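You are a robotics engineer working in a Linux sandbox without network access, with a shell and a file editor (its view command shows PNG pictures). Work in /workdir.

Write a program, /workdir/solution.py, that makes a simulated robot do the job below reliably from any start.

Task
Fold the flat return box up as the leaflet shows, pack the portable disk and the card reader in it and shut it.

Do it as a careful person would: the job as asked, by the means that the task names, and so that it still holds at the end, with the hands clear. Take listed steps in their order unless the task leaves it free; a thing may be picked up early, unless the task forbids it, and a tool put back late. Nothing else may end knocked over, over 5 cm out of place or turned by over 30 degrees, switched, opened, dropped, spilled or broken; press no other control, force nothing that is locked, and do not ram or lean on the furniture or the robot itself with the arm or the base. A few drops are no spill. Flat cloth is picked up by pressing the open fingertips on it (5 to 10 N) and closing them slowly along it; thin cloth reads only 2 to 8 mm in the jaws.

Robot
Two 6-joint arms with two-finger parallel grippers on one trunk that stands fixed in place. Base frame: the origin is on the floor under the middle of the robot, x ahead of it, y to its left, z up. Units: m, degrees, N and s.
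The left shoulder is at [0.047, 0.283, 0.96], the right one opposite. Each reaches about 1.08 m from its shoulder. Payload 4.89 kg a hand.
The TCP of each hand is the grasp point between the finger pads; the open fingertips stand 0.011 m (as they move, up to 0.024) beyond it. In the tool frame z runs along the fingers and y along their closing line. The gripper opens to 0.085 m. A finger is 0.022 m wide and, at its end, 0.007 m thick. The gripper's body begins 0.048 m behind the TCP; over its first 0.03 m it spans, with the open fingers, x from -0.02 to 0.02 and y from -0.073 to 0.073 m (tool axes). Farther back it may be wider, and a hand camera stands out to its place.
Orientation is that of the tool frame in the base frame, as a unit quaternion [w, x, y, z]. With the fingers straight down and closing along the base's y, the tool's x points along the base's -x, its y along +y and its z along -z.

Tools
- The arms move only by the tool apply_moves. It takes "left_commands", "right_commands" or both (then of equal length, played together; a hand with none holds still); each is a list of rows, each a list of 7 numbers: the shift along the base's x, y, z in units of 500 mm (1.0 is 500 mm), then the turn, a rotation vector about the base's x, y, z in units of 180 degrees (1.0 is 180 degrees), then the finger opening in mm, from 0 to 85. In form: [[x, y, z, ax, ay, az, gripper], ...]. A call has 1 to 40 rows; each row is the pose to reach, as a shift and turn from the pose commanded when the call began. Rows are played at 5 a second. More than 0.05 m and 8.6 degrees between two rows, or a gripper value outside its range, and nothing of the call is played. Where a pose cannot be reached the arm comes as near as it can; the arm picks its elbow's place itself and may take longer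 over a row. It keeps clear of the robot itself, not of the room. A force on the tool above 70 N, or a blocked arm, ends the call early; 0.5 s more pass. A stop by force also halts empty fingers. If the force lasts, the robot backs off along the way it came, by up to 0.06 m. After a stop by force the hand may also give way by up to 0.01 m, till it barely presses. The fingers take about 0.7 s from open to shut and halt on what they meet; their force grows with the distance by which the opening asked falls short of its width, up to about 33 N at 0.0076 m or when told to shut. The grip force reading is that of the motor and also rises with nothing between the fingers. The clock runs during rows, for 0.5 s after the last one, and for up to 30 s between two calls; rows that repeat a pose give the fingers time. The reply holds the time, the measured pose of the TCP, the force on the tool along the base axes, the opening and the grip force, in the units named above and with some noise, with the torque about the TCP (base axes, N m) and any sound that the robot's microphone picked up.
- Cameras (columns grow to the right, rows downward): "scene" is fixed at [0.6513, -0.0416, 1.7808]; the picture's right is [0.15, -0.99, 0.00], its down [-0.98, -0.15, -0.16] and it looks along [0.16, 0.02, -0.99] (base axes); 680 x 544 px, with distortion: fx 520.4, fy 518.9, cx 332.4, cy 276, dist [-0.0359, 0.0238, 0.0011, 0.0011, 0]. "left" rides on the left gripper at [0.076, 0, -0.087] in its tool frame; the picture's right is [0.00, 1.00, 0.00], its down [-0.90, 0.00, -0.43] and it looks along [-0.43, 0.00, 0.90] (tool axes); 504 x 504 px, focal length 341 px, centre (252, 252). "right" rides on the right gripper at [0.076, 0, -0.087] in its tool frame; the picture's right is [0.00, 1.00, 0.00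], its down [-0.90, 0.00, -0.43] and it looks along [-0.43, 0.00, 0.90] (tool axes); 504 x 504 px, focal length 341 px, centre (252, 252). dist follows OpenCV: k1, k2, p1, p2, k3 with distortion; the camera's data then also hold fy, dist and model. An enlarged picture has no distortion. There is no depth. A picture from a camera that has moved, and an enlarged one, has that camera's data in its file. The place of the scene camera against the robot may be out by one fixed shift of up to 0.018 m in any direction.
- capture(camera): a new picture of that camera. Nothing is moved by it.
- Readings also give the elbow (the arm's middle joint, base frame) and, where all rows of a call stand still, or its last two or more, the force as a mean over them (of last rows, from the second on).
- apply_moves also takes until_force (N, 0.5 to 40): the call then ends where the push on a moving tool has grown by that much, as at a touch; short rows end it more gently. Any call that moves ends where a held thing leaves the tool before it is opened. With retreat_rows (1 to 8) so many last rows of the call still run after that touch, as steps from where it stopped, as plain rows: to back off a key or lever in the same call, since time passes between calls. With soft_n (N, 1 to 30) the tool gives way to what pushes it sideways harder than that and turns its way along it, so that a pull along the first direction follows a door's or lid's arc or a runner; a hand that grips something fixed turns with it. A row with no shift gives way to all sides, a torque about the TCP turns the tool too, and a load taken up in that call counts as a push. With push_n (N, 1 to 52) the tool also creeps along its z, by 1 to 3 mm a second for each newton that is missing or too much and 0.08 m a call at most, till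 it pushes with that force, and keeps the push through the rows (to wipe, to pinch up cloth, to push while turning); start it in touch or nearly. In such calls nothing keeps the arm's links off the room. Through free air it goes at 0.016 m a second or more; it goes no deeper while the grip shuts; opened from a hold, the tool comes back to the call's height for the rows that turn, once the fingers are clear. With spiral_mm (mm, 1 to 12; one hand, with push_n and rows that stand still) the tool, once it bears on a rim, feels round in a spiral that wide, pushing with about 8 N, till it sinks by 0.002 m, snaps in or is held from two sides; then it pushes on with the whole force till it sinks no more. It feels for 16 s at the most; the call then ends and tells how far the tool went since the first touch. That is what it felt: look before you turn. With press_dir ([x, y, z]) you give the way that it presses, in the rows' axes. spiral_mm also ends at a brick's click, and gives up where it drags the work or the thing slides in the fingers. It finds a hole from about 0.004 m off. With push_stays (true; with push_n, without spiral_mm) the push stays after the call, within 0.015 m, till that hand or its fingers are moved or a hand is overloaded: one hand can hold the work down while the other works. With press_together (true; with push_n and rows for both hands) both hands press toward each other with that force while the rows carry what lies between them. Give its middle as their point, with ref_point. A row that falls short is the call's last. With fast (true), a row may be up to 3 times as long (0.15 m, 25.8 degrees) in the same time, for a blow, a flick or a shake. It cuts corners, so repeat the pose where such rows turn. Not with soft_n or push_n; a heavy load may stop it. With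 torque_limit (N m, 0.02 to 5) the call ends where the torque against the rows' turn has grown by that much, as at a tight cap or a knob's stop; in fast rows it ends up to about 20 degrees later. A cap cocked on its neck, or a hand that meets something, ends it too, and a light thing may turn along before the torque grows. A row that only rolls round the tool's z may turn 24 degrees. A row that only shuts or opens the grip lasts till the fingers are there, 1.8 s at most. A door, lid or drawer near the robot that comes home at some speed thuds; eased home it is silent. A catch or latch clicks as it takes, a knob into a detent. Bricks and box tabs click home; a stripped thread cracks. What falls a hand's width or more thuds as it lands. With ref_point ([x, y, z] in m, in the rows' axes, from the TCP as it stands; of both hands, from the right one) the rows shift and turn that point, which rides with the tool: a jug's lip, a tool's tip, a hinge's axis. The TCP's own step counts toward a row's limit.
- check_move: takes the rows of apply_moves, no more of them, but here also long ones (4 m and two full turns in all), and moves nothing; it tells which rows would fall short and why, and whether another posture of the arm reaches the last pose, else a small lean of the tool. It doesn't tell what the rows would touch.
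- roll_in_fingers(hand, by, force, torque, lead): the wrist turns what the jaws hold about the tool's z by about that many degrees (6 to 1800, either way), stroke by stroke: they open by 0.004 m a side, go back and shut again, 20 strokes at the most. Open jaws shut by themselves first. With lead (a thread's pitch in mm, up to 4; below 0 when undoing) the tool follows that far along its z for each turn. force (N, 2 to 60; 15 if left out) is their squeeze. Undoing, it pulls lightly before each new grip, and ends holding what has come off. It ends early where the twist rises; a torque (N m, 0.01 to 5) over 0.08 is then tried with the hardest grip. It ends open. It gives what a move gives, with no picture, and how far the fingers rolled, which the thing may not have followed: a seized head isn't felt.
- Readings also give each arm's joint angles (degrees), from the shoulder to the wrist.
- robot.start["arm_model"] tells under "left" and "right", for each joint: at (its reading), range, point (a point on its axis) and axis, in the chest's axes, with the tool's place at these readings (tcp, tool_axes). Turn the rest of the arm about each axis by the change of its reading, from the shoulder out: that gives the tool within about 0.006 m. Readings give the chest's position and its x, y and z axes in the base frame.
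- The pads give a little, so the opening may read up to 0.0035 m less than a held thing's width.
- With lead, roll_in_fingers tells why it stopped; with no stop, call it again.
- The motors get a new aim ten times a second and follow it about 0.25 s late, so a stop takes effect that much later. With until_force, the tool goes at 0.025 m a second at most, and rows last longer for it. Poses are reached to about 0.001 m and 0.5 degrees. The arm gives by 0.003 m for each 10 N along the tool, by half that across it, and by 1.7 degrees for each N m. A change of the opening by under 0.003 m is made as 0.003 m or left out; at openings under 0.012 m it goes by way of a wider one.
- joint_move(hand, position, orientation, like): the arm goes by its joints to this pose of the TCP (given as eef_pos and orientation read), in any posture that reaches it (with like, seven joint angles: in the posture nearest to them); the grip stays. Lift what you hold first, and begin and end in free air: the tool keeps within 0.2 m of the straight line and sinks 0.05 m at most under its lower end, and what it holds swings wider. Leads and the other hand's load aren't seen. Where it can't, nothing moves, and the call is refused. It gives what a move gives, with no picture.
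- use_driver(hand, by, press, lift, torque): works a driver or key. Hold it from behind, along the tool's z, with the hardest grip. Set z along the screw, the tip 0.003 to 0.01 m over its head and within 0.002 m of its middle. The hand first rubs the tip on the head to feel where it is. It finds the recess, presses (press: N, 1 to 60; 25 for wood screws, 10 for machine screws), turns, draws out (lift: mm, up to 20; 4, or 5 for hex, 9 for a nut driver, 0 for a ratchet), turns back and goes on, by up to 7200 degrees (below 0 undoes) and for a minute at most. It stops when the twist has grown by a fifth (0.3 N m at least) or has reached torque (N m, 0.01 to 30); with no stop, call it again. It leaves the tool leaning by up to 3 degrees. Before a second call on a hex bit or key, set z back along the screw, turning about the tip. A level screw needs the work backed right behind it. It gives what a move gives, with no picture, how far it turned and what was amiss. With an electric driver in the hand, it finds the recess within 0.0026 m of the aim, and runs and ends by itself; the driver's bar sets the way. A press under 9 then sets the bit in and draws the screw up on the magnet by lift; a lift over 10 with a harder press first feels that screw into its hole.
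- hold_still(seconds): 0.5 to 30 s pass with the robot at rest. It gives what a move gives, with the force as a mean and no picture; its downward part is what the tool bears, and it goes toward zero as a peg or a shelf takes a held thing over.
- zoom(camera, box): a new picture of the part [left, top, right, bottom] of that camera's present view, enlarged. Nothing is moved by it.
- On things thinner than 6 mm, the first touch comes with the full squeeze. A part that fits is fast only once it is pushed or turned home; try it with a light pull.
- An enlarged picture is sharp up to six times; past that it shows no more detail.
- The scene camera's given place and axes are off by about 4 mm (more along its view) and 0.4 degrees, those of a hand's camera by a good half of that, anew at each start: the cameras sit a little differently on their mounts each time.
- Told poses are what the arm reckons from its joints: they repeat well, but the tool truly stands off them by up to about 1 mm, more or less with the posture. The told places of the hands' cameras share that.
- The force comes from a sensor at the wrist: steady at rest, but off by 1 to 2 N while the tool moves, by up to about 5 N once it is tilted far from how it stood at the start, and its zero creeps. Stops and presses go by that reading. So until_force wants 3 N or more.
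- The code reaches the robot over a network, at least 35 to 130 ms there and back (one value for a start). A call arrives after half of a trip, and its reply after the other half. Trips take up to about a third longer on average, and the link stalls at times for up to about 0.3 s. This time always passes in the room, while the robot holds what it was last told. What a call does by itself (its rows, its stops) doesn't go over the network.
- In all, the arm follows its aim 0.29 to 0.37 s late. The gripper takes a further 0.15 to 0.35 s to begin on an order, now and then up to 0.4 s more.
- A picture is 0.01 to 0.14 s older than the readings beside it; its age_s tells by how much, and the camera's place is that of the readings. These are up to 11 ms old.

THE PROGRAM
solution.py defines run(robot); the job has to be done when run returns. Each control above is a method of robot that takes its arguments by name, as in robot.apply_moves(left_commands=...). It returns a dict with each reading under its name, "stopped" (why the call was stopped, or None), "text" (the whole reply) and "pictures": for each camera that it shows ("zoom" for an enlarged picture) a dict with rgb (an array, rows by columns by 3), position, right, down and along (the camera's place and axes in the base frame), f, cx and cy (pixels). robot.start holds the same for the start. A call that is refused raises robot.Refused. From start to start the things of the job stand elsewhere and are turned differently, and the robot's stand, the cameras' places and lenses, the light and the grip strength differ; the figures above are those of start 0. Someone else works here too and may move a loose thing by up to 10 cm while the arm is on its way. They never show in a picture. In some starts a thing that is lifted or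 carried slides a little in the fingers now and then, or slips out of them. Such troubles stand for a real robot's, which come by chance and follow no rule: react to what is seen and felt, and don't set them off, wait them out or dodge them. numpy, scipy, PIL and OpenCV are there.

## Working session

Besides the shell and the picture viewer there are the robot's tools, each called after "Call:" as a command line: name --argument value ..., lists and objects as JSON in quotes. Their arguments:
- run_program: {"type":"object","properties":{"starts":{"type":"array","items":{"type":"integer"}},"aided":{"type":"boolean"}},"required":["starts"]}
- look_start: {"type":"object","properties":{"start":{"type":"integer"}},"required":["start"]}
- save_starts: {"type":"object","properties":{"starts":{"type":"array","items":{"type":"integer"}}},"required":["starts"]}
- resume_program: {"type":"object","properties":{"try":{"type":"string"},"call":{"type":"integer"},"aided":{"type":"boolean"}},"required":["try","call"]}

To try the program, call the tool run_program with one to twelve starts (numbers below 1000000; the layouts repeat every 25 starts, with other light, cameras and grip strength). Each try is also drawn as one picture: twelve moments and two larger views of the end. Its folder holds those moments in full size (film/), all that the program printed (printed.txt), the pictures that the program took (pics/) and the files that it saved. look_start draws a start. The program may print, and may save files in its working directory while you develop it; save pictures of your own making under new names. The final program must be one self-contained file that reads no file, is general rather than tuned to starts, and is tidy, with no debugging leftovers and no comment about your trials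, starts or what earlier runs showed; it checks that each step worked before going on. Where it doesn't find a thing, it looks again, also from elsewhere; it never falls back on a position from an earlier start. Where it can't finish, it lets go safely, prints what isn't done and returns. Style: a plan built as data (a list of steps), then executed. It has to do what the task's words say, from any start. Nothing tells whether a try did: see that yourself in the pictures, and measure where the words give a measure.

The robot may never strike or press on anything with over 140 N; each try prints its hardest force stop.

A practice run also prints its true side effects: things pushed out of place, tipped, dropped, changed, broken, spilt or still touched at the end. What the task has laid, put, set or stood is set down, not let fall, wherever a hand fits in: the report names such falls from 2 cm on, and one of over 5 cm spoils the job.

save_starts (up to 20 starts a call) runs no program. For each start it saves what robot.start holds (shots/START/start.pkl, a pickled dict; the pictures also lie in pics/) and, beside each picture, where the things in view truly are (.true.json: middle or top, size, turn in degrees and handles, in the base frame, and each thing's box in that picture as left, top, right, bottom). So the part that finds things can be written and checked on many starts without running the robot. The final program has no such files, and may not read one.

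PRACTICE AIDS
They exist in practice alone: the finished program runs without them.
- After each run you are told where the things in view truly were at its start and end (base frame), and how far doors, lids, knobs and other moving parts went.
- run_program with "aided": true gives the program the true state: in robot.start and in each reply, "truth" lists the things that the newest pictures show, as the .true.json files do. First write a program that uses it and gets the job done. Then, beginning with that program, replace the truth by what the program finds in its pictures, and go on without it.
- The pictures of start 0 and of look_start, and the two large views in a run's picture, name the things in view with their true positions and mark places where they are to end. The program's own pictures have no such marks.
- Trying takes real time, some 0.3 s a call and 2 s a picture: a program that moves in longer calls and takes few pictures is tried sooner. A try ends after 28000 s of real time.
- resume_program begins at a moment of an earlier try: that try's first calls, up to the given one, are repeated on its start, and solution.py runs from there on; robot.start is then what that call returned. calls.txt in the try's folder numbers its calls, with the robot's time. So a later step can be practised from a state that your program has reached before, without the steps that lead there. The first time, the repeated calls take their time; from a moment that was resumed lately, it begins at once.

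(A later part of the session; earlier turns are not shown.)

```bash
cd /workdir && cat src/g_pack.py src/z_plan.py dev.py lg.py
```

```text
# ------------------------------------------------------------------------------------- packing

TRAY = vec(93, 79)
CARRY_HEIGHT = 72.0
SURE, LIKELY = 0.58, 0.48
LOOKOUTS = [(760, -120), (930, -120), (780, -260), (930, -280), (950, 80)]
Grasp = namedtuple('Grasp', 'tilt flip pose')


def in_tray(job, item):
    return item.pose is not None and keeps_off(job.box, TRAY, item.at(0, 0, 0)) < 0


def seen(job, item, view):
    """Finds an item in a view from nearby, on the table or in the tray."""
    score, item.pose = search(view, item, HALF_YAWS)
    if score > SURE and (in_tray(job, item) or fit([view], item, reach=6).share > 0.6):
        return True
    item.pose = None
    return False


def found_near(job, item, spot):
    """Looks at a spot, and again from right above the item if that shows off to one side."""
    for _ in range(3):
        if not seen(job, item, job.view_down(spot)):
            return False
        if np.linalg.norm((item.pose - spot)[:2]) < 40:
            break
        spot = item.pose
    return True


def locate(job, item):
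    """Looks where the item was last seen, then from the ceiling, and then all over the table."""
    job.make_way(job.left)
    if item.pose is not None and found_near(job, item, item.pose):
        return
    for spot in [None, job.box.pose] + LOOKOUTS:
        if spot is None:
            job.park(job.right)
            job.park(job.left)
        score, pose = search(job.view('scene') if spot is None else job.view_down(vec(*spot)), item, HALF_YAWS)
        if score > LIKELY and found_near(job, item, pose):
            return
    raise Trouble(f'the {item.name} is not to be seen')


def clear_of_others(job, item, points, gap):
    return all(keeps_off(other, other.half, points) > gap
               for other in job.items.values() if other is not item and other.pose is not None)


def gripping(item, foot, toward, tilt, flip):
    """The hand across an item whose foot is at this point, leaning along the item's length."""
    axes = posture(toward, tilt, toward + flip)
    cos, sin, _ = heading(tilt)
    reach = (8.5 - 11 * sin) / cos + shortening(item.width)
    return Pose(foot + 10 * UP + reach * axes[:, 2], axes, item.width + 22)


def find_grasp(job, item, shift=0):
    """The most upright grasp that the arm reaches and that leaves the fingers room, if there is one."""
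    foot = item.at(0, 0, 0) + shift
    for (tilt, flip), end in product(((15, 0), (15, 180), (25, 0), (25, 180), (35, 0)), (0, 180)):
        pose = gripping(item, foot, item.pose[2] + end, tilt, flip)
        fingers, knuckles = (
            pose.tip + np.array(list(product((-13, 0, 13), (-side, side), [-up]))) @ pose.axes.T
            for side, up in ((pose.grip / 2 + 12, 12), (pose.grip / 2 + 33, 55)))
        if (clear_of_others(job, item, fingers, 2) and keeps_off(job.box, TRAY, knuckles) > 2
                and reaches(job.right, pose, raised(pose, 90))):
            return Grasp(tilt, flip, pose)
    return None


def reaches(hand, *poses):
    """Whether the arm gets to these poses with its elbow still bent."""
    return all(joints is not None and joints[2] > 15 for joints in map(hand.arm.solve, poses))


def out_of_the_way(job, item, shift=0, margin=0):
    """Whether an item keeps off the strip of table on which the box is worked."""
    points = item.outline(shift)
    return ((points[:, 1] < -12 - margin) | (points[:, 0] > job.work_pose[0] + 135 + margin)).all()


def slide(job, item, good):
    """Pushes an item along the table with two fingertips, by the shortest way to a good place."""
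    hand, middle, grip = job.right, item.at(0, 0, 0), 24
    homeward = bearing(hand.arm.points[0] - middle)
    square = product(range(30, 200, 20), item.pose[2] + np.arange(0, 360, 90))
    aslant = product(range(50, 260, 20), homeward + vec(0, -25, 25, -50, 50, 90))
    for length, toward in [*square, *aslant]:
        way = heading(toward)
        swept = np.vstack([item.outline(part * way) for part in between(0, length, 6)])
        if ((item.outline(length * way)[:, :2].min(0) < job.corner + 8).any()
                or not clear_of_others(job, item, swept, 6) or keeps_off(job.box, TRAY, swept) < 4
                or not good(length * way)):
            continue
        depth = ((middle - item.outline()) @ way).max()
        for tilt, flip in ((0, 0), (0, 180), (25, 0), (25, 180), (38, 0), (48, 0), (56, 0)):
            axes = posture(toward, tilt, toward + flip)
            cos, sin, _ = heading(tilt)
            height = 4.5 + 11 * sin - shortening(grip) * cos
            touch = middle + height * UP - way * (depth + (11 + (item.thickness - height) * sin) / cos)
            start, stop = (Pose(touch + way * by, axes, grip) for by in (-9, length))
            fingers = start.tip + np.array(list(product((-13, 13), (-24, 24), [0]))) @ axes.T
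            if (clear_of_others(job, item, fingers, 2) and keeps_off(job.box, TRAY, fingers) > 22
                    and reaches(hand, raised(start, 90), start, stop)):
                job.make_way(job.left)
                hand.travel(raised(start, 22), 90, rest=0)
                require(not hand.touch(22, 6), f'the {item.name} is not where it was seen')
                hand.go(stop, step=10, rest=1)
                hand.go(Pose(stop.tip - 6 * way, axes, grip))
                item.pose = item.pose + length * way
                return
    raise Trouble(f'the {item.name} cannot be pushed to a better place')


def clear_work_place(job):
    """Pushes away any item that lies where the box's front is to be worked."""
    for item in job.items.values():
        for _ in range(3):
            if item.pose is None or out_of_the_way(job, item, margin=4):
                break
            locate(job, item)
            if out_of_the_way(job, item):
                break
            slide(job, item, lambda shift: out_of_the_way(job, item, shift, 12) and find_grasp(job, item, shift))
            locate(job, item)
        else:
            raise Trouble(f'the {item.name} is in the way')


def take(job, item):
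    """Grips an item on the table; one that can't be gripped where it lies is pushed first."""
    hand = job.right
    for _ in range(5):
        grasp = find_grasp(job, item)
        if grasp is None:
            slide(job, item, lambda shift: find_grasp(job, item, shift) and find_grasp(job, item, 0.75 * shift))
        else:
            hand.travel(raised(grasp.pose, 40), 90)
            expected = item.pose
            if fit([job.view('right')], item, reach=8).share > 0.6 and (np.abs(item.pose - expected) < 5).all():
                hand.go(raised(grasp.pose, 18))
                if not hand.touch(18, 6):
                    hand.set_jaws(0, rest=4)
                    require(abs(hand.gap + 1.5 - item.width) < 4, f'the {item.name} is not between the fingers')
                    return grasp
        locate(job, item)
    raise Trouble(f'the {item.name} could not be gripped')


def set_down(job, item, grasp, x):
    """Carries the item into the tray and lets go once it rests; else it is put back."""
    hand = job.right
    foot = job.box.at(x, 3, CARD)
    goal = gripping(item, foot, job.box.pose[2] - 90, grasp.tilt, grasp.flip)._replace(grip=0)
    try:
        hand.go(raised(hand.aim, CARRY_HEIGHT), raised(goal, CARRY_HEIGHT - CARD), step=25, rest=1, carrying=True)
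        require(hand.holds, f'the {item.name} slipped out')
        hand.touch(CARRY_HEIGHT + 1, 6, carrying=True)
        require(hand.tip[2] - goal.tip[2] < 26, f'the {item.name} does not go into the box')
    except Trouble:
        hand.set_jaws(0, rest=3)
        if hand.holds:
            hand.travel(raised(grasp.pose, 20)._replace(grip=0), CARRY_HEIGHT + 10)
            hand.touch(24, 6)
        raise
    hand.set_jaws(item.width + 9, rest=4)
    hand.go(hand.aim._replace(tip=hand.aim.tip - 80 * hand.aim.axes[:, 2]), step=25)


def look_in_tray(job, item):
    """Measures the tray anew and makes sure that the item lies in it."""
    view = job.view_down(job.box.pose)
    if not job.match_box([view]):
        job.look(job.right, (0, -40))
        view = job.view_down(job.box.pose)
    require(seen(job, item, view) and in_tray(job, item), f'the {item.name} is not in the box')


def pack(job, name):
    """Lays an item in the tray, lengthwise and beside whatever is there already."""
    item = job.items[name]
    taken = [job.box.local(other.at(0, 0, 0))[0] for other in job.items.values()
             if other is not item and in_tray(job, other)]
    locate(job, item)
    if not in_tray(job, item):
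        set_down(job, item, take(job, item), -24 * np.sign(taken[0]) if taken else 22)
    look_in_tray(job, item)


def push_aside(job, name):
    """Moves an item toward a side of the tray, so that the fingers have room beside it."""
    item, hand, axes = job.items[name], job.right, posture(-90, 15, -90)
    for _ in range(3):
        points = job.box.local(item.outline())
        sx = 1 if points[:, 0].mean() > 0 else -1
        near, far = (sx * points[:, 0]).min(), (sx * points[:, 0]).max()
        shift = min(21 - near, 76 - far)
        if shift < 6:
            return
        start, stop = (job.pose((sx * (near - 11 + by), points[:, 1].mean(), 9), axes) for by in (-8, shift))
        hand.travel(raised(start, 20), 90, rest=0)
        if not hand.touch(20, 6):
            hand.go(stop, step=5, rest=1)
            hand.go(stop._replace(tip=(stop.tip + start.tip) / 2))
        look_in_tray(job, item)
    raise Trouble(f'the {name} does not move aside')


# ------------------------------------------------------------------------------------- the plan

Step = namedtuple('Step', 'name action arguments', defaults=[()])
PLAN = [
    Step('find the flat box', survey),
    Step('fold up the near side', raise_side, ['near']),
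    Step('bring the box within reach', bring, [FOLDING_Y]),
    Step('fold up the other side', raise_side, ['other']),
    Step('turn the back ears in', fold_ears, ['back']),
    Step('turn the front ears in', fold_ears, ['front']),
    Step('set the sides upright', set_sides_upright),
    Step('clear the work place', clear_work_place),
    Step('crease the inner wall', fold_up, [INNER_WALL]),
    Step('lock the front wall', lock_front),
    Step('bring the lid within reach', bring, [PACKING_Y]),
    Step('fold the flap', fold_up, [FLAP]),
    Step('fold the near wing', fold_up, [NEAR_WING]),
    Step('fold the far wing', fold_up, [FAR_WING]),
    Step('raise the lid', lift_lid),
    Step('pack the portable disk', pack, ['portable disk']),
    Step('make room beside the disk', push_aside, ['portable disk']),
    Step('pack the card reader', pack, ['card reader']),
    Step('shut the box', shut),
]
TRIES = 3


def run(robot):
    job = Job(robot)
    for done, step in enumerate(PLAN):
        for tried in range(TRIES):
            try:
                if tried and job.work_pose is not None:
                    bring(job, job.work_pose[1])
                step.action(job, *step.arguments)
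                break
            except (Trouble, robot.Refused) as trouble:
                print(f'Could not {step.name}: {trouble}.')
                job.back_off()
        else:
            print('Not done:', '; '.join(left.name for left in PLAN[done:]) + '.')
            return
    job.back_off()
    print('Done.')

# ======== dev only
import sys, pickle, json, time, base64, traceback
from PIL import Image
np.set_printoptions(precision=1,suppress=True,linewidth=200)
PIV={'back wall':(0,76.5),'front wall':(0,-76.5),'left side':(-91.5,0),'right side':(91.5,0),'':(0,0)}
FLAT={'lid':(0,129.4),'lid flap':(0,272.5),'left lid wing':(-87,201.3),'right lid wing':(87,201.3)}
class Spy:
    def __init__(s,r): s.r=r; s.n=CALL0; s.T={}; s.A={}; s.start=r.start; s.Refused=r.Refused; s.pics=[]; s.fresh={}
    def __getattr__(s,k):
        f=getattr(s.r,k)
        def g(**kw):
            t0=time.time(); r=f(**kw); s.n+=1; WALL[k=='apply_moves']+=time.time()-t0
            if k in('capture','zoom'):
                s.fresh={}
                if 'truth' in r:
                    tr=r['truth']
                    for t in (tr['things'] if isinstance(tr,dict) else tr): s.fresh[t['name'].replace('flat return box','').strip()]=t
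                    s.T.update(s.fresh)
                s.pics.append((s.n,kw.get('camera'),list(r['pictures'].values())[0],s.fresh,s.state()))
            if r.get('stopped') and 'as much as was asked' not in r['stopped']: LOG(f'   [{s.n}] stopped: '+r['stopped'][:110])
            if r.get('heard'): LOG(f'   [{s.n}] heard {r["heard"]}')
            return r
        return g
    def state(s):
        j=s.job
        return pickle.dumps({**{k:v for k,v in j.__dict__.items() if k not in('robot','reading','left','right','box','items')},
          'box':(j.box.pose,j.box.floor,j.box.angles),'items':{k:(i.pose,i.floor) for k,i in j.items.items()},
          'hands':{h.name:(tuple(h.aim),h.pressing,h.headroom) for h in (j.left,j.right)}})
LINES=[]; WALL=[0,0]; T00=time.time()
def LOG(t,loud=True):
    LINES.append(t)
    if loud and LOUD: print(t)
def truepose(T):
    A=[];B=[]
    flat=all(k in T and abs(T[k]['now'])<1 for k in('back wall','lid'))
    for k,v in {**PIV,**(FLAT if flat else {})}.items():
        if k in T: A.append(v); B.append((T[k].get('pivot') or T[k].get('centre'))[:2])
    if len(A)<3: return None
    A=np.array(A); B=1000*np.array(B); a=A-A.mean(0); b=B-B.mean(0)
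    yaw=np.degrees(np.arctan2((a[:,0]*b[:,1]-a[:,1]*b[:,0]).sum(),(a*b).sum()))
    return vec(*(B.mean(0)-turn(UP,yaw)[:2,:2]@A.mean(0)),yaw)
def short(k): return ''.join(w[0] for w in k.split())+('' if len(k)>3 else 'id')
def angles(T): return ' '.join(f"{short(k)} {t['now']:.0f}" for k,t in sorted(T.items()) if abs(t.get('now',0))>1.5)
def report(job,tag):
    spy=job.robot; tp=truepose(spy.fresh)
    e='' if tp is None or job.box.pose is None else f'err {wrap(job.box.pose-tp)}'
    LOG(f'   [{spy.n}] {tag} {job.box.pose} {e} | {angles(spy.fresh)}',False)
    return e
_match=Job.match_box
def match_box(job,views,*a,**k):
    r=_match(job,views,*a,**k); report(job,('match ' if r else 'NO MATCH ')+views[0].camera[0]+' '+' '.join(f'{short(h)} {job.box.angles[h]:.0f}' for h in sorted(job.loose))); return r
Job.match_box=match_box
_measure=Job.measure
def measure(job,views,hinge,*a,**k):
    r=_measure(job,views,hinge,*a,**k); LOG(f'      {hinge} {r[0]:.0f}..{r[1]:.0f}',False); return r
Job.measure=measure
_seen=seen
def seen(job,item,view):
    r=_seen(job,item,view); t=job.robot.fresh.get(item.name); e=''
    if t and r: e=np.r_[item.pose[:2]-1000*np.array(t['centre'][:2]),wrap(item.pose[2]-t['yaw'],180)]
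    LOG(f'   [{job.robot.n}] seen {item.name} {item.pose} err {e} '+(f'in box {job.box.local(item.at(0,0,0))}' if r and in_tray(job,item) else ''),False); return r
_go=Hand.go; TRACING=[0]
def peek(j):
    T={}; n=len(j.robot.pics)
    for c in ('scene','left','right'): j.robot.capture(camera=c); T.update(j.robot.fresh)
    del j.robot.pics[n:]
    tp=truepose(T); LOG('            T '+' '.join(f"{short(k)} {t['now']:.0f}" for k,t in sorted(T.items()) if 'now' in t and short(k) in TRACING[0])+('' if tp is None else f' moved {wrap(tp-j.box.pose)}'),False)
def go(h,*a,**k):
    j=h.job
    if TRACING[0] and len(a)>SPLIT and 'until_force' not in k:
        for i in range(0,len(a),SPLIT): r=go(h,*a[i:i+SPLIT],**{**k,'rest':max(1,k.get('rest',0))})
        return r
    r=_go(h,*a,**k)
    if j.box.pose is not None: LOG(f'        ({j.robot.n}) {sys._getframe(1).f_code.co_name} {h.name[0]} {j.box.local(h.tip)} F {j.box.axes.T@h.force} gap {h.gap:.1f}'+(' touch' if r else ''),False)
    if TRACING[0]: peek(j)
    return r
Hand.go=go
_room=room_between; ROOM=[1e3]
_apart=Hand.keep_apart
def keep_apart(h,rows):
    global room_between
    def rb(a,b): r=_room(a,b); ROOM[0]=min(ROOM[0],r); return r
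    room_between=rb
    try: _apart(h,rows)
    finally: room_between=_room
Hand.keep_apart=keep_apart
_run=run; _init=Job.__init__
def run(robot):
    global STATE,CALL0
    steps=range(len(PLAN))[FIRST:LAST]
    if robot.start['clock']<1:
        STATE=''; CALL0=0; steps=range(len(PLAN))[:LAST]
        me=min(STARTS,key=lambda n:np.abs(np.r_[robot.start['left_eef_pos'],robot.start['right_eef_pos']]-STARTS[n]).sum())
        globals().update(VAR.get(me,{})); LOG(f'layout {me} {VAR.get(me,"")}',False)
    elif ONLY: steps=ONLY
    if STATE:
        model=robot.start.get('arm_model') or pickle.loads(base64.b64decode(MODEL))
        robot.start={**robot.hold_still(seconds=0.5),'arm_model':model}
    spy=Spy(robot); spy.n+=bool(STATE)
    def init(job,r):
        _init(job,r); spy.job=job
        pickle.dump(robot.start['arm_model'],open('model.pkl','wb'))
        if STATE:
            st=pickle.loads(base64.b64decode(STATE))
            job.box.pose,job.box.floor,job.box.angles=st.pop('box')
            for k,v in st.pop('items').items(): job.items[k].pose,job.items[k].floor=v
            for k,(aim,p,hr) in st.pop('hands').items(): h=getattr(job,k); h.aim=Pose(*aim); h.pressing=p; h.headroom=hr
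            job.__dict__.update(st)
    Job.__init__=init
    states={}
    def wrapstep(i,st):
        def act(job,*a):
            TRACING[0]=TRACE.get(i); ROOM[0]=1e3; states.setdefault(i,(spy.n,spy.state()))
            try: st.action(job,*a)
            except Exception as e:
                LOG(f'{i} {st.name} FAILED [{spy.n}] {e!r} line {[f.lineno for f in traceback.extract_tb(e.__traceback__)[1:4]]}')
                if STOP: raise SystemExit
                raise
            states[i+1]=(spy.n,spy.state())
            tp=truepose(spy.fresh); e='' if tp is None else f'err {wrap(job.box.pose-tp)}'
            LOG(f'{i} {st.name[-16:]} [{spy.n}] {job.reading["clock"]:.0f}s room {ROOM[0]:.0f} {e} | {angles(spy.fresh)}')
            LOG(f'      wall {time.time()-T00:.0f} pics {WALL[0]:.0f} moves {WALL[1]:.0f} cpu {time.process_time():.0f}',False)
        return st._replace(action=act)
    PLAN[:]=[wrapstep(i,PLAN[i]) for i in steps]
    try:
        _run(spy)
        if EXTRA: EXTRA(spy.job)
    except SystemExit: pass
    finally:
        open('log.txt','w').write('\n'.join(LINES)+'\n'); pickle.dump(states,open('states.pkl','wb'))
        if KEEP: pickle.dump([(n,c,{**p,'rgb':cv2.imencode('.png',p['rgb'])[1]},t,s) for n,c,p,t,s in spy.pics],open('pics.pkl','wb'))
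"""lg.py RUN [step lo] [step hi] [v]: prints the step lines, or all lines of some steps"""
import sys,glob,re
for d in sorted(glob.glob(f'runs/{sys.argv[1]}*')):
    try: L=open(d+'/log.txt').read().split('\n')
    except Exception: print(d,'no log'); continue
    print('==',d[5:])
    if len(sys.argv)==2:
        steps=[l for l in L if re.match(r'\d+ ',l)]
        for l in L:
            if 'FAILED' in l or 'stopped' in l and 'left the tool' not in l or 'NO MATCH' in l or 'thud' in l or 'None err' in l or l==steps[-1]: print(l[:190])
        continue
    lo,hi=int(sys.argv[2]),int(sys.argv[3]); buf=[]
    for l in L:
        m=re.match(r'(\d+) ',l); buf.append(l)
        if m:
            if lo<=int(m[1])<=hi: print('\n'.join(b.strip()[:170] for b in buf if ('v' in sys.argv or not b.startswith('        (')) and 'wall ' not in b[:11]))
            buf=[]
```

```bash
cd /workdir && python3 build.py loud=0 stop=0 && python3 dry.py 4 18 2>&1 | tail -8; nproc; df -h /workdir | tail -1; du -sh runs
```

```text
start 4
  18 shut the box: t 619 pics 41 room 7 elbow 65 0 [] []
start 18
      slide portable disk [1008.  -60.  -59.] -> [ 897. -127.  -59.]
  18 shut the box: t 617 pics 42 room 7 elbow 72 0 [] []
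2
/dev/vda        252G  2.7G   79G   4% /
1.2G	runs
```

Call:
run_program --starts '[4,1,8,16,23,18]' --aided true

```text
start 4: the program ran to its end; ended at 661 s after 257 calls; force stops 0; side effects: none; picture: runs/046_start4/film.png
truly, at the start (base frame, m): flat return box middle [0.823, 0.153, 0.741], turned 41.0 degrees; portable disk middle [0.842, -0.132, 0.748], turned -28.0 degrees; flat return box inside top [0.822, 0.154, 0.743], turned 41.0 degrees; card reader middle [1.021, -0.198, 0.748], turned -165.0 degrees; flat return box left lid wing middle [0.608, 0.237, 0.741], turned to 0.0 degrees (shut 90.0, open 0.0); flat return box lid flap middle [0.63, 0.375, 0.741], turned to 0.0 degrees (shut 90.0, open 0.0); flat return box lid middle [0.691, 0.305, 0.741], turned to -0.0 degrees (shut 90.0, open 0.0); flat return box left back ear middle [0.667, 0.153, 0.741], turned to 0.0 degrees (shut 90.0, open 0.0); flat return box back wall middle [0.755, 0.231, 0.741], turned to -0.0 degrees (shut 90.0, open 0.0); flat return box right lid wing middle [0.77, 0.377, 0.741], turned to 0.0 degrees (shut 90.0, open 0.0); flat return box left side middle [0.734, 0.075, 0.741], turned to 0.0 degrees (shut 90.0, open 0.0); flat return box right back ear middle [0.845, 0.307, 0.741], turned to 0.0 degrees (shut 90.0, open 0.0)
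truly, at the end (base frame, m): flat return box middle [0.768, 0.123, 0.741], turned 0.0 degrees; portable disk middle [0.817, 0.128, 0.751], turned -88.0 degrees; flat return box inside top [0.768, 0.125, 0.743], turned 0.0 degrees; card reader middle [1.094, -0.179, 0.748], turned -165.0 degrees; flat return box lid flap middle [0.769, 0.376, 0.85], turned to 61.7 degrees (shut 90.0, open 0.0); flat return box left lid wing middle [0.681, 0.306, 0.816], turned to 87.8 degrees (shut 90.0, open 0.0); flat return box lid middle [0.769, 0.312, 0.797], turned to -0.0 degrees (shut 90.0, open 0.0); flat return box right lid wing middle [0.857, 0.305, 0.816], turned to 87.1 degrees (shut 90.0, open 0.0); flat return box left back ear middle [0.706, 0.198, 0.768], turned to 88.0 degrees (shut 90.0, open 0.0); flat return box left front ear middle [0.705, 0.05, 0.768], turned to 89.6 degrees (shut 90.0, open 0.0); flat return box back wall middle [0.768, 0.224, 0.753], turned to 26.3 degrees (shut 90.0, open 0.0); flat return box wall top middle [0.768, 0.05, 0.795], turned to 86.5 degrees (shut 90.0, open 0.0); flat return box front wall middle [0.768, 0.047, 0.768], turned to 89.5 degrees (shut 90.0, open 0.0); flat return box inner wall middle [0.768, 0.054, 0.769], turned to 92.7 degrees (shut 90.0, open 0.0)
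truly, parts that move: flat return box left lid wing turns from 90 (shut) to 0 (open) degrees: 0 at the start, 0 to 168.9 on the way, 87.8 at the end; flat return box lid flap turns from 90 (shut) to 0 (open) degrees: 0 at the start, 0 to 128.3 on the way, 61.7 at the end; flat return box lid turns from 90 (shut) to 0 (open) degrees: -0 at the start, -0.2 to 1.6 on the way, -0 at the end; flat return box left back ear turns from 90 (shut) to 0 (open) degrees: 0 at the start, -78.8 to 88.1 on the way, 88 at the end; flat return box back wall turns from 90 (shut) to 0 (open) degrees: -0 at the start, -1.1 to 36.1 on the way, 26.3 at the end; flat return box right lid wing turns from 90 (shut) to 0 (open) degrees: 0 at the start, 0 to 166 on the way, 87.1 at the end; flat return box left side turns from 90 (shut) to 0 (open) degrees: 0 at the start, 0 to 161.6 on the way, 89.6 at the end; flat return box right back ear turns from 90 (shut) to 0 (open) degrees: 0 at the start, -78.1 to 88.3 on the way, 88.3 at the end
Could not pack the card reader: the card reader cannot be pushed to a better place.
Could not pack the card reader: the card reader cannot be pushed to a better place.
Could not pack the card reader: the card reader cannot be pushed to a better place.
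Not done: pack the card reader; shut the box.

start 1: the program ran to its end; ended at 655 s after 267 calls; force stops 0; side effects: none; picture: runs/046_start1/film.png
truly, at the start (base frame, m): flat return box middle [0.786, 0.054, 0.741], turned -22.0 degrees; portable disk middle [0.771, -0.181, 0.748], turned -24.0 degrees; flat return box inside top [0.787, 0.055, 0.743], turned -22.0 degrees; card reader middle [0.995, -0.183, 0.748], turned -131.0 degrees; flat return box left back ear middle [0.715, 0.193, 0.741], turned to 0.0 degrees (shut 90.0, open 0.0); flat return box left lid wing middle [0.763, 0.283, 0.741], turned to 0.0 degrees (shut 90.0, open 0.0); flat return box lid middle [0.862, 0.24, 0.741], turned to 0.0 degrees (shut 90.0, open 0.0); flat return box left side middle [0.677, 0.098, 0.741], turned to -0.0 degrees (shut 90.0, open 0.0); flat return box back wall middle [0.825, 0.149, 0.741], turned to -0.0 degrees (shut 90.0, open 0.0); flat return box lid flap middle [0.896, 0.327, 0.741], turned to 0.0 degrees (shut 90.0, open 0.0); flat return box left front ear middle [0.638, 0.003, 0.741], turned to -0.0 degrees (shut 90.0, open 0.0); flat return box right lid wing middle [0.962, 0.203, 0.741], turned to 0.0 degrees (shut 90.0, open 0.0); flat return box right back ear middle [0.934, 0.104, 0.741], turned to 0.0 degrees (shut 90.0, open 0.0); flat return box inner wall middle [0.725, -0.097, 0.741], turned to -0.0 degrees (shut 90.0, open 0.0); flat return box front wall middle [0.748, -0.042, 0.741], turned to -0.0 degrees (shut 90.0, open 0.0); flat return box right side middle [0.896, 0.009, 0.741], turned to -0.0 degrees (shut 90.0, open 0.0)
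truly, at the end (base frame, m): flat return box left front ear middle [0.706, 0.05, 0.768], turned to 89.6 degrees (shut 90.0, open 0.0); flat return box wall top middle [0.768, 0.05, 0.795], turned to 85.2 degrees (shut 90.0, open 0.0); flat return box back wall middle [0.768, 0.2, 0.768], turned to 90.0 degrees (shut 90.0, open 0.0); flat return box front wall middle [0.768, 0.046, 0.768], turned to 89.5 degrees (shut 90.0, open 0.0); flat return box inner wall middle [0.768, 0.054, 0.769], turned to 94.0 degrees (shut 90.0, open 0.0); flat return box lid flap middle [0.768, 0.057, 0.772], turned to 90.0 degrees (shut 90.0, open 0.0)
truly, parts that move: flat return box left back ear turns from 90 (shut) to 0 (open) degrees: 0 at the start, -78.9 to 90 on the way, 89.6 at the end; flat return box left lid wing turns from 90 (shut) to 0 (open) degrees: 0 at the start, 0 to 165.6 on the way, 88 at the end; flat return box lid turns from 90 (shut) to 0 (open) degrees: 0 at the start, -0.2 to 90.2 on the way, 90.2 at the end; flat return box left side turns from 90 (shut) to 0 (open) degrees: -0 at the start, -0 to 161.6 on the way, 89.7 at the end; flat return box back wall turns from 90 (shut) to 0 (open) degrees: -0 at the start, -1.1 to 90.5 on the way, 90 at the end; flat return box lid flap turns from 90 (shut) to 0 (open) degrees: 0 at the start, 0 to 128.1 on the way, 90 at the end; flat return box left front ear turns from 90 (shut) to 0 (open) degrees: -0 at the start, -78.8 to 90 on the way, 89.6 at the end; flat return box right lid wing turns from 90 (shut) to 0 (open) degrees: 0 at the start, 0 to 167.8 on the way, 87.9 at the end
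Done.

start 8: the program ran to its end; ended at 807 s after 316 calls; force stops 0; side effects: none; picture: runs/046_start8/film.png
truly, at the start (base frame, m): flat return box middle [0.81, 0.241, 0.741], turned -148.0 degrees; portable disk middle [0.782, -0.095, 0.748], turned -90.0 degrees; flat return box inside top [0.811, 0.24, 0.743], turned -148.0 degrees; card reader middle [0.915, -0.113, 0.748], turned -31.0 degrees; flat return box right front ear middle [0.656, 0.265, 0.741], turned to -0.0 degrees (shut 90.0, open 0.0); flat return box right side middle [0.71, 0.179, 0.741], turned to -0.0 degrees (shut 90.0, open 0.0); flat return box inner wall middle [0.724, 0.379, 0.741], turned to -0.0 degrees (shut 90.0, open 0.0); flat return box wall top middle [0.739, 0.354, 0.741], turned to -0.0 degrees (shut 90.0, open 0.0); flat return box front wall middle [0.755, 0.329, 0.741], turned to -0.0 degrees (shut 90.0, open 0.0); flat return box right back ear middle [0.765, 0.092, 0.741], turned to 0.0 degrees (shut 90.0, open 0.0)
truly, at the end (base frame, m): flat return box wall top middle [0.772, 0.045, 0.795], turned to 87.9 degrees (shut 90.0, open 0.0); laser pickup middle [0.728, 0.8, 0.745], turned -80.0 degrees; flat return box back wall middle [0.768, 0.195, 0.768], turned to 89.4 degrees (shut 90.0, open 0.0); flat return box front wall middle [0.772, 0.042, 0.768], turned to 89.5 degrees (shut 90.0, open 0.0); flat return box inner wall middle [0.772, 0.049, 0.769], turned to 91.4 degrees (shut 90.0, open 0.0); flat return box lid flap middle [0.772, 0.052, 0.771], turned to 88.8 degrees (shut 90.0, open 0.0)
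truly, parts that move: flat return box right front ear turns from 90 (shut) to 0 (open) degrees: -0 at the start, -78.4 to 90.5 on the way, 89.6 at the end; flat return box right side turns from 90 (shut) to 0 (open) degrees: -0 at the start, -0 to 161.2 on the way, 89.3 at the end; flat return box inner wall turns from 90 (shut) to 0 (open) degrees: -0 at the start, -0.3 to 125.2 on the way, 91.4 at the end; flat return box wall top turns from 90 (shut) to 0 (open) degrees: -0 at the start, -0 to 88.3 on the way, 87.9 at the end; flat return box front wall turns from 90 (shut) to 0 (open) degrees: -0 at the start, -0 to 90.5 on the way, 89.5 at the end; flat return box right back ear turns from 90 (shut) to 0 (open) degrees: 0 at the start, -74.8 to 90.1 on the way, 89.6 at the end; flat return box left front ear turns from 90 (shut) to 0 (open) degrees: -0 at the start, -78.8 to 90 on the way, 89.6 at the end; flat return box back wall turns from 90 (shut) to 0 (open) degrees: -0 at the start, -0.7 to 90.5 on the way, 89.4 at the end
Could not shut the box: the flap did not go in.
Could not shut the box: the flap did not go in.
Done.

start 16: the program ran to its end; ended at 791 s after 306 calls; force stops 0; side effects: none; picture: runs/046_start16/film.png
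truly, at the start (base frame, m): flat return box middle [0.812, 0.089, 0.741], turned 1.0 degrees; portable disk middle [0.843, -0.249, 0.748], turned -138.0 degrees; flat return box inside top [0.812, 0.091, 0.743], turned 1.0 degrees; card reader middle [1.024, -0.329, 0.748], turned -61.0 degrees; flat return box inner wall middle [0.814, -0.073, 0.741], turned to -0.0 degrees (shut 90.0, open 0.0); flat return box left front ear middle [0.695, -0.015, 0.741], turned to -0.0 degrees (shut 90.0, open 0.0); laser pickup middle [0.728, 0.65, 0.745], turned -80.0 degrees; flat return box wall top middle [0.813, -0.044, 0.741], turned to -0.0 degrees (shut 90.0, open 0.0); flat return box front wall middle [0.813, -0.014, 0.741], turned to -0.0 degrees (shut 90.0, open 0.0)
truly, at the end (base frame, m): flat return box middle [0.771, 0.119, 0.741], turned 1.0 degrees; portable disk middle [0.82, 0.121, 0.751], turned 95.0 degrees; flat return box inside top [0.771, 0.12, 0.743], turned 1.0 degrees; card reader middle [0.746, 0.122, 0.751], turned 91.0 degrees; flat return box left lid wing middle [0.682, 0.214, 0.857], turned to 87.3 degrees (shut 90.0, open 0.0); flat return box lid flap middle [0.77, 0.22, 0.936], turned to 60.0 degrees (shut 90.0, open 0.0); flat return box lid middle [0.77, 0.235, 0.852], turned to 39.0 degrees (shut 90.0, open 0.0); flat return box left front ear middle [0.709, 0.045, 0.768], turned to 89.6 degrees (shut 90.0, open 0.0); flat return box left back ear middle [0.708, 0.192, 0.768], turned to 87.9 degrees (shut 90.0, open 0.0); flat return box wall top middle [0.771, 0.045, 0.795], turned to 84.6 degrees (shut 90.0, open 0.0); flat return box back wall middle [0.77, 0.213, 0.761], turned to 47.8 degrees (shut 90.0, open 0.0); flat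 return box front wall middle [0.771, 0.042, 0.768], turned to 89.5 degrees (shut 90.0, open 0.0); flat return box right lid wing middle [0.858, 0.216, 0.857], turned to 86.8 degrees (shut 90.0, open 0.0); flat return box inner wall middle [0.771, 0.049, 0.769], turned to 94.6 degrees (shut 90.0, open 0.0)
truly, parts that move: flat return box inner wall turns from 90 (shut) to 0 (open) degrees: -0 at the start, -0.2 to 127.1 on the way, 94.6 at the end; flat return box left front ear turns from 90 (shut) to 0 (open) degrees: -0 at the start, -78.8 to 90.1 on the way, 89.6 at the end; flat return box wall top turns from 90 (shut) to 0 (open) degrees: -0 at the start, -0 to 86.2 on the way, 84.6 at the end; flat return box front wall turns from 90 (shut) to 0 (open) degrees: -0 at the start, -0 to 90.5 on the way, 89.5 at the end; flat return box left lid wing turns from 90 (shut) to 0 (open) degrees: 0 at the start, 0 to 167.3 on the way, 87.3 at the end; flat return box lid flap turns from 90 (shut) to 0 (open) degrees: 0 at the start, 0 to 130.3 on the way, 60 at the end; flat return box lid turns from 90 (shut) to 0 (open) degrees: 0 at the start, -0.2 to 71 on the way, 39 at the end; flat return box left back ear turns from 90 (shut) to 0 (open) degrees: 0 at the start, -78.8 to 90 on the way, 87.9 at the end
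Could not shut the box: the flap did not go in.
Could not shut the box: the flap did not go in.
Could not shut the box: the flap did not go in.
Not done: shut the box.

start 23: the program ran to its end; ended at 832 s after 327 calls; force stops 0; side effects: none; picture: runs/046_start23/film.png
truly, at the start (base frame, m): flat return box middle [0.78, 0.157, 0.741], turned 17.0 degrees; portable disk middle [0.759, -0.179, 0.748], turned -176.0 degrees; flat return box inside top [0.779, 0.159, 0.743], turned 17.0 degrees; card reader middle [1.009, -0.125, 0.748], turned -66.0 degrees; flat return box left front ear middle [0.698, 0.024, 0.741], turned to -0.0 degrees (shut 90.0, open 0.0); flat return box lid flap middle [0.692, 0.438, 0.741], turned to 0.0 degrees (shut 90.0, open 0.0); flat return box lid middle [0.72, 0.349, 0.741], turned to 0.0 degrees (shut 90.0, open 0.0); flat return box left lid wing middle [0.616, 0.32, 0.741], turned to 0.0 degrees (shut 90.0, open 0.0); flat return box right lid wing middle [0.821, 0.384, 0.741], turned to 0.0 degrees (shut 90.0, open 0.0); flat return box back wall middle [0.749, 0.256, 0.741], turned to -0.0 degrees (shut 90.0, open 0.0); flat return box left back ear middle [0.636, 0.22, 0.741], turned to 0.0 degrees (shut 90.0, open 0.0); flat return box left side middle [0.667, 0.122, 0.741], turned to 0.0 degrees (shut 90.0, open 0.0); flat return box right back ear middle [0.862, 0.29, 0.741], turned to 0.0 degrees (shut 90.0, open 0.0); flat return box inner wall middle [0.828, 0.002, 0.741], turned to -0.0 degrees (shut 90.0, open 0.0); flat return box wall top middle [0.819, 0.03, 0.741], turned to -0.0 degrees (shut 90.0, open 0.0); flat return box front wall middle [0.81, 0.058, 0.741], turned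 to -0.0 degrees (shut 90.0, open 0.0)
truly, at the end (base frame, m): flat return box middle [0.744, 0.117, 0.741], turned 1.0 degrees; portable disk middle [0.794, 0.12, 0.751], turned 97.0 degrees; flat return box inside top [0.744, 0.118, 0.743], turned 1.0 degrees; card reader middle [0.719, 0.119, 0.751], turned 91.0 degrees; flat return box left lid wing middle [0.654, 0.214, 0.857], turned to 87.0 degrees (shut 90.0, open 0.0); flat return box lid flap middle [0.742, 0.224, 0.936], turned to 58.6 degrees (shut 90.0, open 0.0); flat return box lid middle [0.742, 0.236, 0.852], turned to 37.3 degrees (shut 90.0, open 0.0); flat return box left front ear middle [0.683, 0.042, 0.768], turned to 89.6 degrees (shut 90.0, open 0.0); flat return box left back ear middle [0.681, 0.19, 0.768], turned to 88.1 degrees (shut 90.0, open 0.0); flat return box wall top middle [0.746, 0.043, 0.795], turned to 87.2 degrees (shut 90.0, open 0.0); flat return box back wall middle [0.743, 0.211, 0.761], turned to 47.5 degrees (shut 90.0, open 0.0); flat return box front wall middle [0.746, 0.04, 0.768], turned to 89.5 degrees (shut 90.0, open 0.0); flat return box inner wall middle [0.746, 0.047, 0.769], turned to 92.0 degrees (shut 90.0, open 0.0); flat return box left side middle [0.653, 0.115, 0.768], turned to 89.7 degrees (shut 90.0, open 0.0)
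truly, parts that move: flat return box left front ear turns from 90 (shut) to 0 (open) degrees: -0 at the start, -78.8 to 90 on the way, 89.6 at the end; flat return box lid flap turns from 90 (shut) to 0 (open) degrees: 0 at the start, 0 to 130.2 on the way, 58.6 at the end; flat return box lid turns from 90 (shut) to 0 (open) degrees: 0 at the start, -0.2 to 68.8 on the way, 37.3 at the end; flat return box left lid wing turns from 90 (shut) to 0 (open) degrees: 0 at the start, 0 to 166.4 on the way, 87 at the end; flat return box right lid wing turns from 90 (shut) to 0 (open) degrees: 0 at the start, 0 to 167.3 on the way, 87.4 at the end; flat return box back wall turns from 90 (shut) to 0 (open) degrees: -0 at the start, -1 to 90.5 on the way, 47.5 at the end; flat return box left back ear turns from 90 (shut) to 0 (open) degrees: 0 at the start, -78.9 to 90 on the way, 88.1 at the end; flat return box left side turns from 90 (shut) to 0 (open) degrees: 0 at the start, 0 to 161.7 on the way, 89.7 at the end
Could not shut the box: the flap did not go in.
Could not shut the box: the flap did not go in.
Could not shut the box: the flap did not go in.
Not done: shut the box.

start 18: the program ran to its end; ended at 753 s after 298 calls; force stops 0; side effects: none; picture: runs/046_start18/film.png
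truly, at the start (base frame, m): flat return box middle [0.763, 0.172, 0.741], turned -25.0 degrees; portable disk middle [1.008, -0.06, 0.748], turned -59.0 degrees; flat return box inside top [0.764, 0.174, 0.743], turned -25.0 degrees; card reader middle [0.785, -0.098, 0.748], turned -70.0 degrees; flat return box left side middle [0.657, 0.223, 0.741], turned to -0.0 degrees (shut 90.0, open 0.0); flat return box left back ear middle [0.701, 0.315, 0.741], turned to 0.0 degrees (shut 90.0, open 0.0); flat return box left front ear middle [0.613, 0.13, 0.741], turned to -0.0 degrees (shut 90.0, open 0.0); flat return box left lid wing middle [0.754, 0.403, 0.741], turned to 0.0 degrees (shut 90.0, open 0.0); flat return box back wall middle [0.808, 0.266, 0.741], turned to -0.0 degrees (shut 90.0, open 0.0); flat return box front wall middle [0.719, 0.079, 0.741], turned to -0.0 degrees (shut 90.0, open 0.0); flat return box wall top middle [0.707, 0.052, 0.741], turned to -0.0 degrees (shut 90.0, open 0.0); flat return box lid middle [0.849, 0.354, 0.741], turned to 0.0 degrees (shut 90.0, open 0.0); flat return box inner wall middle [0.694, 0.025, 0.741], turned to -0.0 degrees (shut 90.0, open 0.0); flat return box right side middle [0.87, 0.122, 0.741], turned to -0.0 degrees (shut 90.0, open 0.0); flat return box right back ear middle [0.914, 0.215, 0.741], turned to 0.0 degrees (shut 90.0, open 0.0); flat return box lid flap middle [0.889, 0.439, 0.741], turned to 0.0 degrees (shut 90.0, open 0.0)
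truly, at the end (base frame, m): flat return box middle [0.746, 0.112, 0.741], turned 1.0 degrees; portable disk middle [0.793, 0.114, 0.751], turned 93.0 degrees; flat return box inside top [0.746, 0.113, 0.743], turned 1.0 degrees; card reader middle [0.72, 0.112, 0.751], turned -88.0 degrees; flat return box left lid wing middle [0.656, 0.212, 0.857], turned to 87.8 degrees (shut 90.0, open 0.0); flat return box lid flap middle [0.744, 0.224, 0.936], turned to 59.5 degrees (shut 90.0, open 0.0); flat return box lid middle [0.744, 0.233, 0.852], turned to 36.0 degrees (shut 90.0, open 0.0); flat return box left front ear middle [0.685, 0.037, 0.768], turned to 89.6 degrees (shut 90.0, open 0.0); spindle platter middle [0.778, 0.73, 0.745], turned -90.0 degrees; flat return box wall top middle [0.747, 0.038, 0.795], turned to 85.9 degrees (shut 90.0, open 0.0); flat return box left back ear middle [0.682, 0.185, 0.768], turned to 88.0 degrees (shut 90.0, open 0.0); flat return box front wall middle [0.747, 0.035, 0.768], turned to 89.5 degrees (shut 90.0, open 0.0); flat return box right lid wing middle [0.832, 0.215, 0.857], turned to 87.6 degrees (shut 90.0, open 0.0); flat return box back wall middle [0.744, 0.206, 0.761], turned to 47.2 degrees (shut 90.0, open 0.0); flat return box inner wall middle [0.747, 0.042, 0.769], turned to 93.3 degrees (shut 90.0, open 0.0); flat return box left side middle [0.654, 0.11, 0.768], turned to 89.6 degrees (shut 90.0, open 0.0)
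truly, parts that move: flat return box left side turns from 90 (shut) to 0 (open) degrees: -0 at the start, -0 to 161.9 on the way, 89.6 at the end; flat return box left back ear turns from 90 (shut) to 0 (open) degrees: 0 at the start, -78.8 to 90.1 on the way, 88 at the end; flat return box left front ear turns from 90 (shut) to 0 (open) degrees: -0 at the start, -78.9 to 90.1 on the way, 89.6 at the end; flat return box left lid wing turns from 90 (shut) to 0 (open) degrees: 0 at the start, 0 to 167.4 on the way, 87.8 at the end; flat return box back wall turns from 90 (shut) to 0 (open) degrees: -0 at the start, -1 to 90.5 on the way, 47.2 at the end; flat return box front wall turns from 90 (shut) to 0 (open) degrees: -0 at the start, -0 to 90.6 on the way, 89.5 at the end; flat return box wall top turns from 90 (shut) to 0 (open) degrees: -0 at the start, -0 to 87.7 on the way, 85.9 at the end; flat return box lid turns from 90 (shut) to 0 (open) degrees: 0 at the start, -0.2 to 66.9 on the way, 36 at the end
Could not shut the box: the flap did not go in.
Could not shut the box: the flap did not go in.
Could not shut the box: no side stands to move the box by.
Not done: shut the box.
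```

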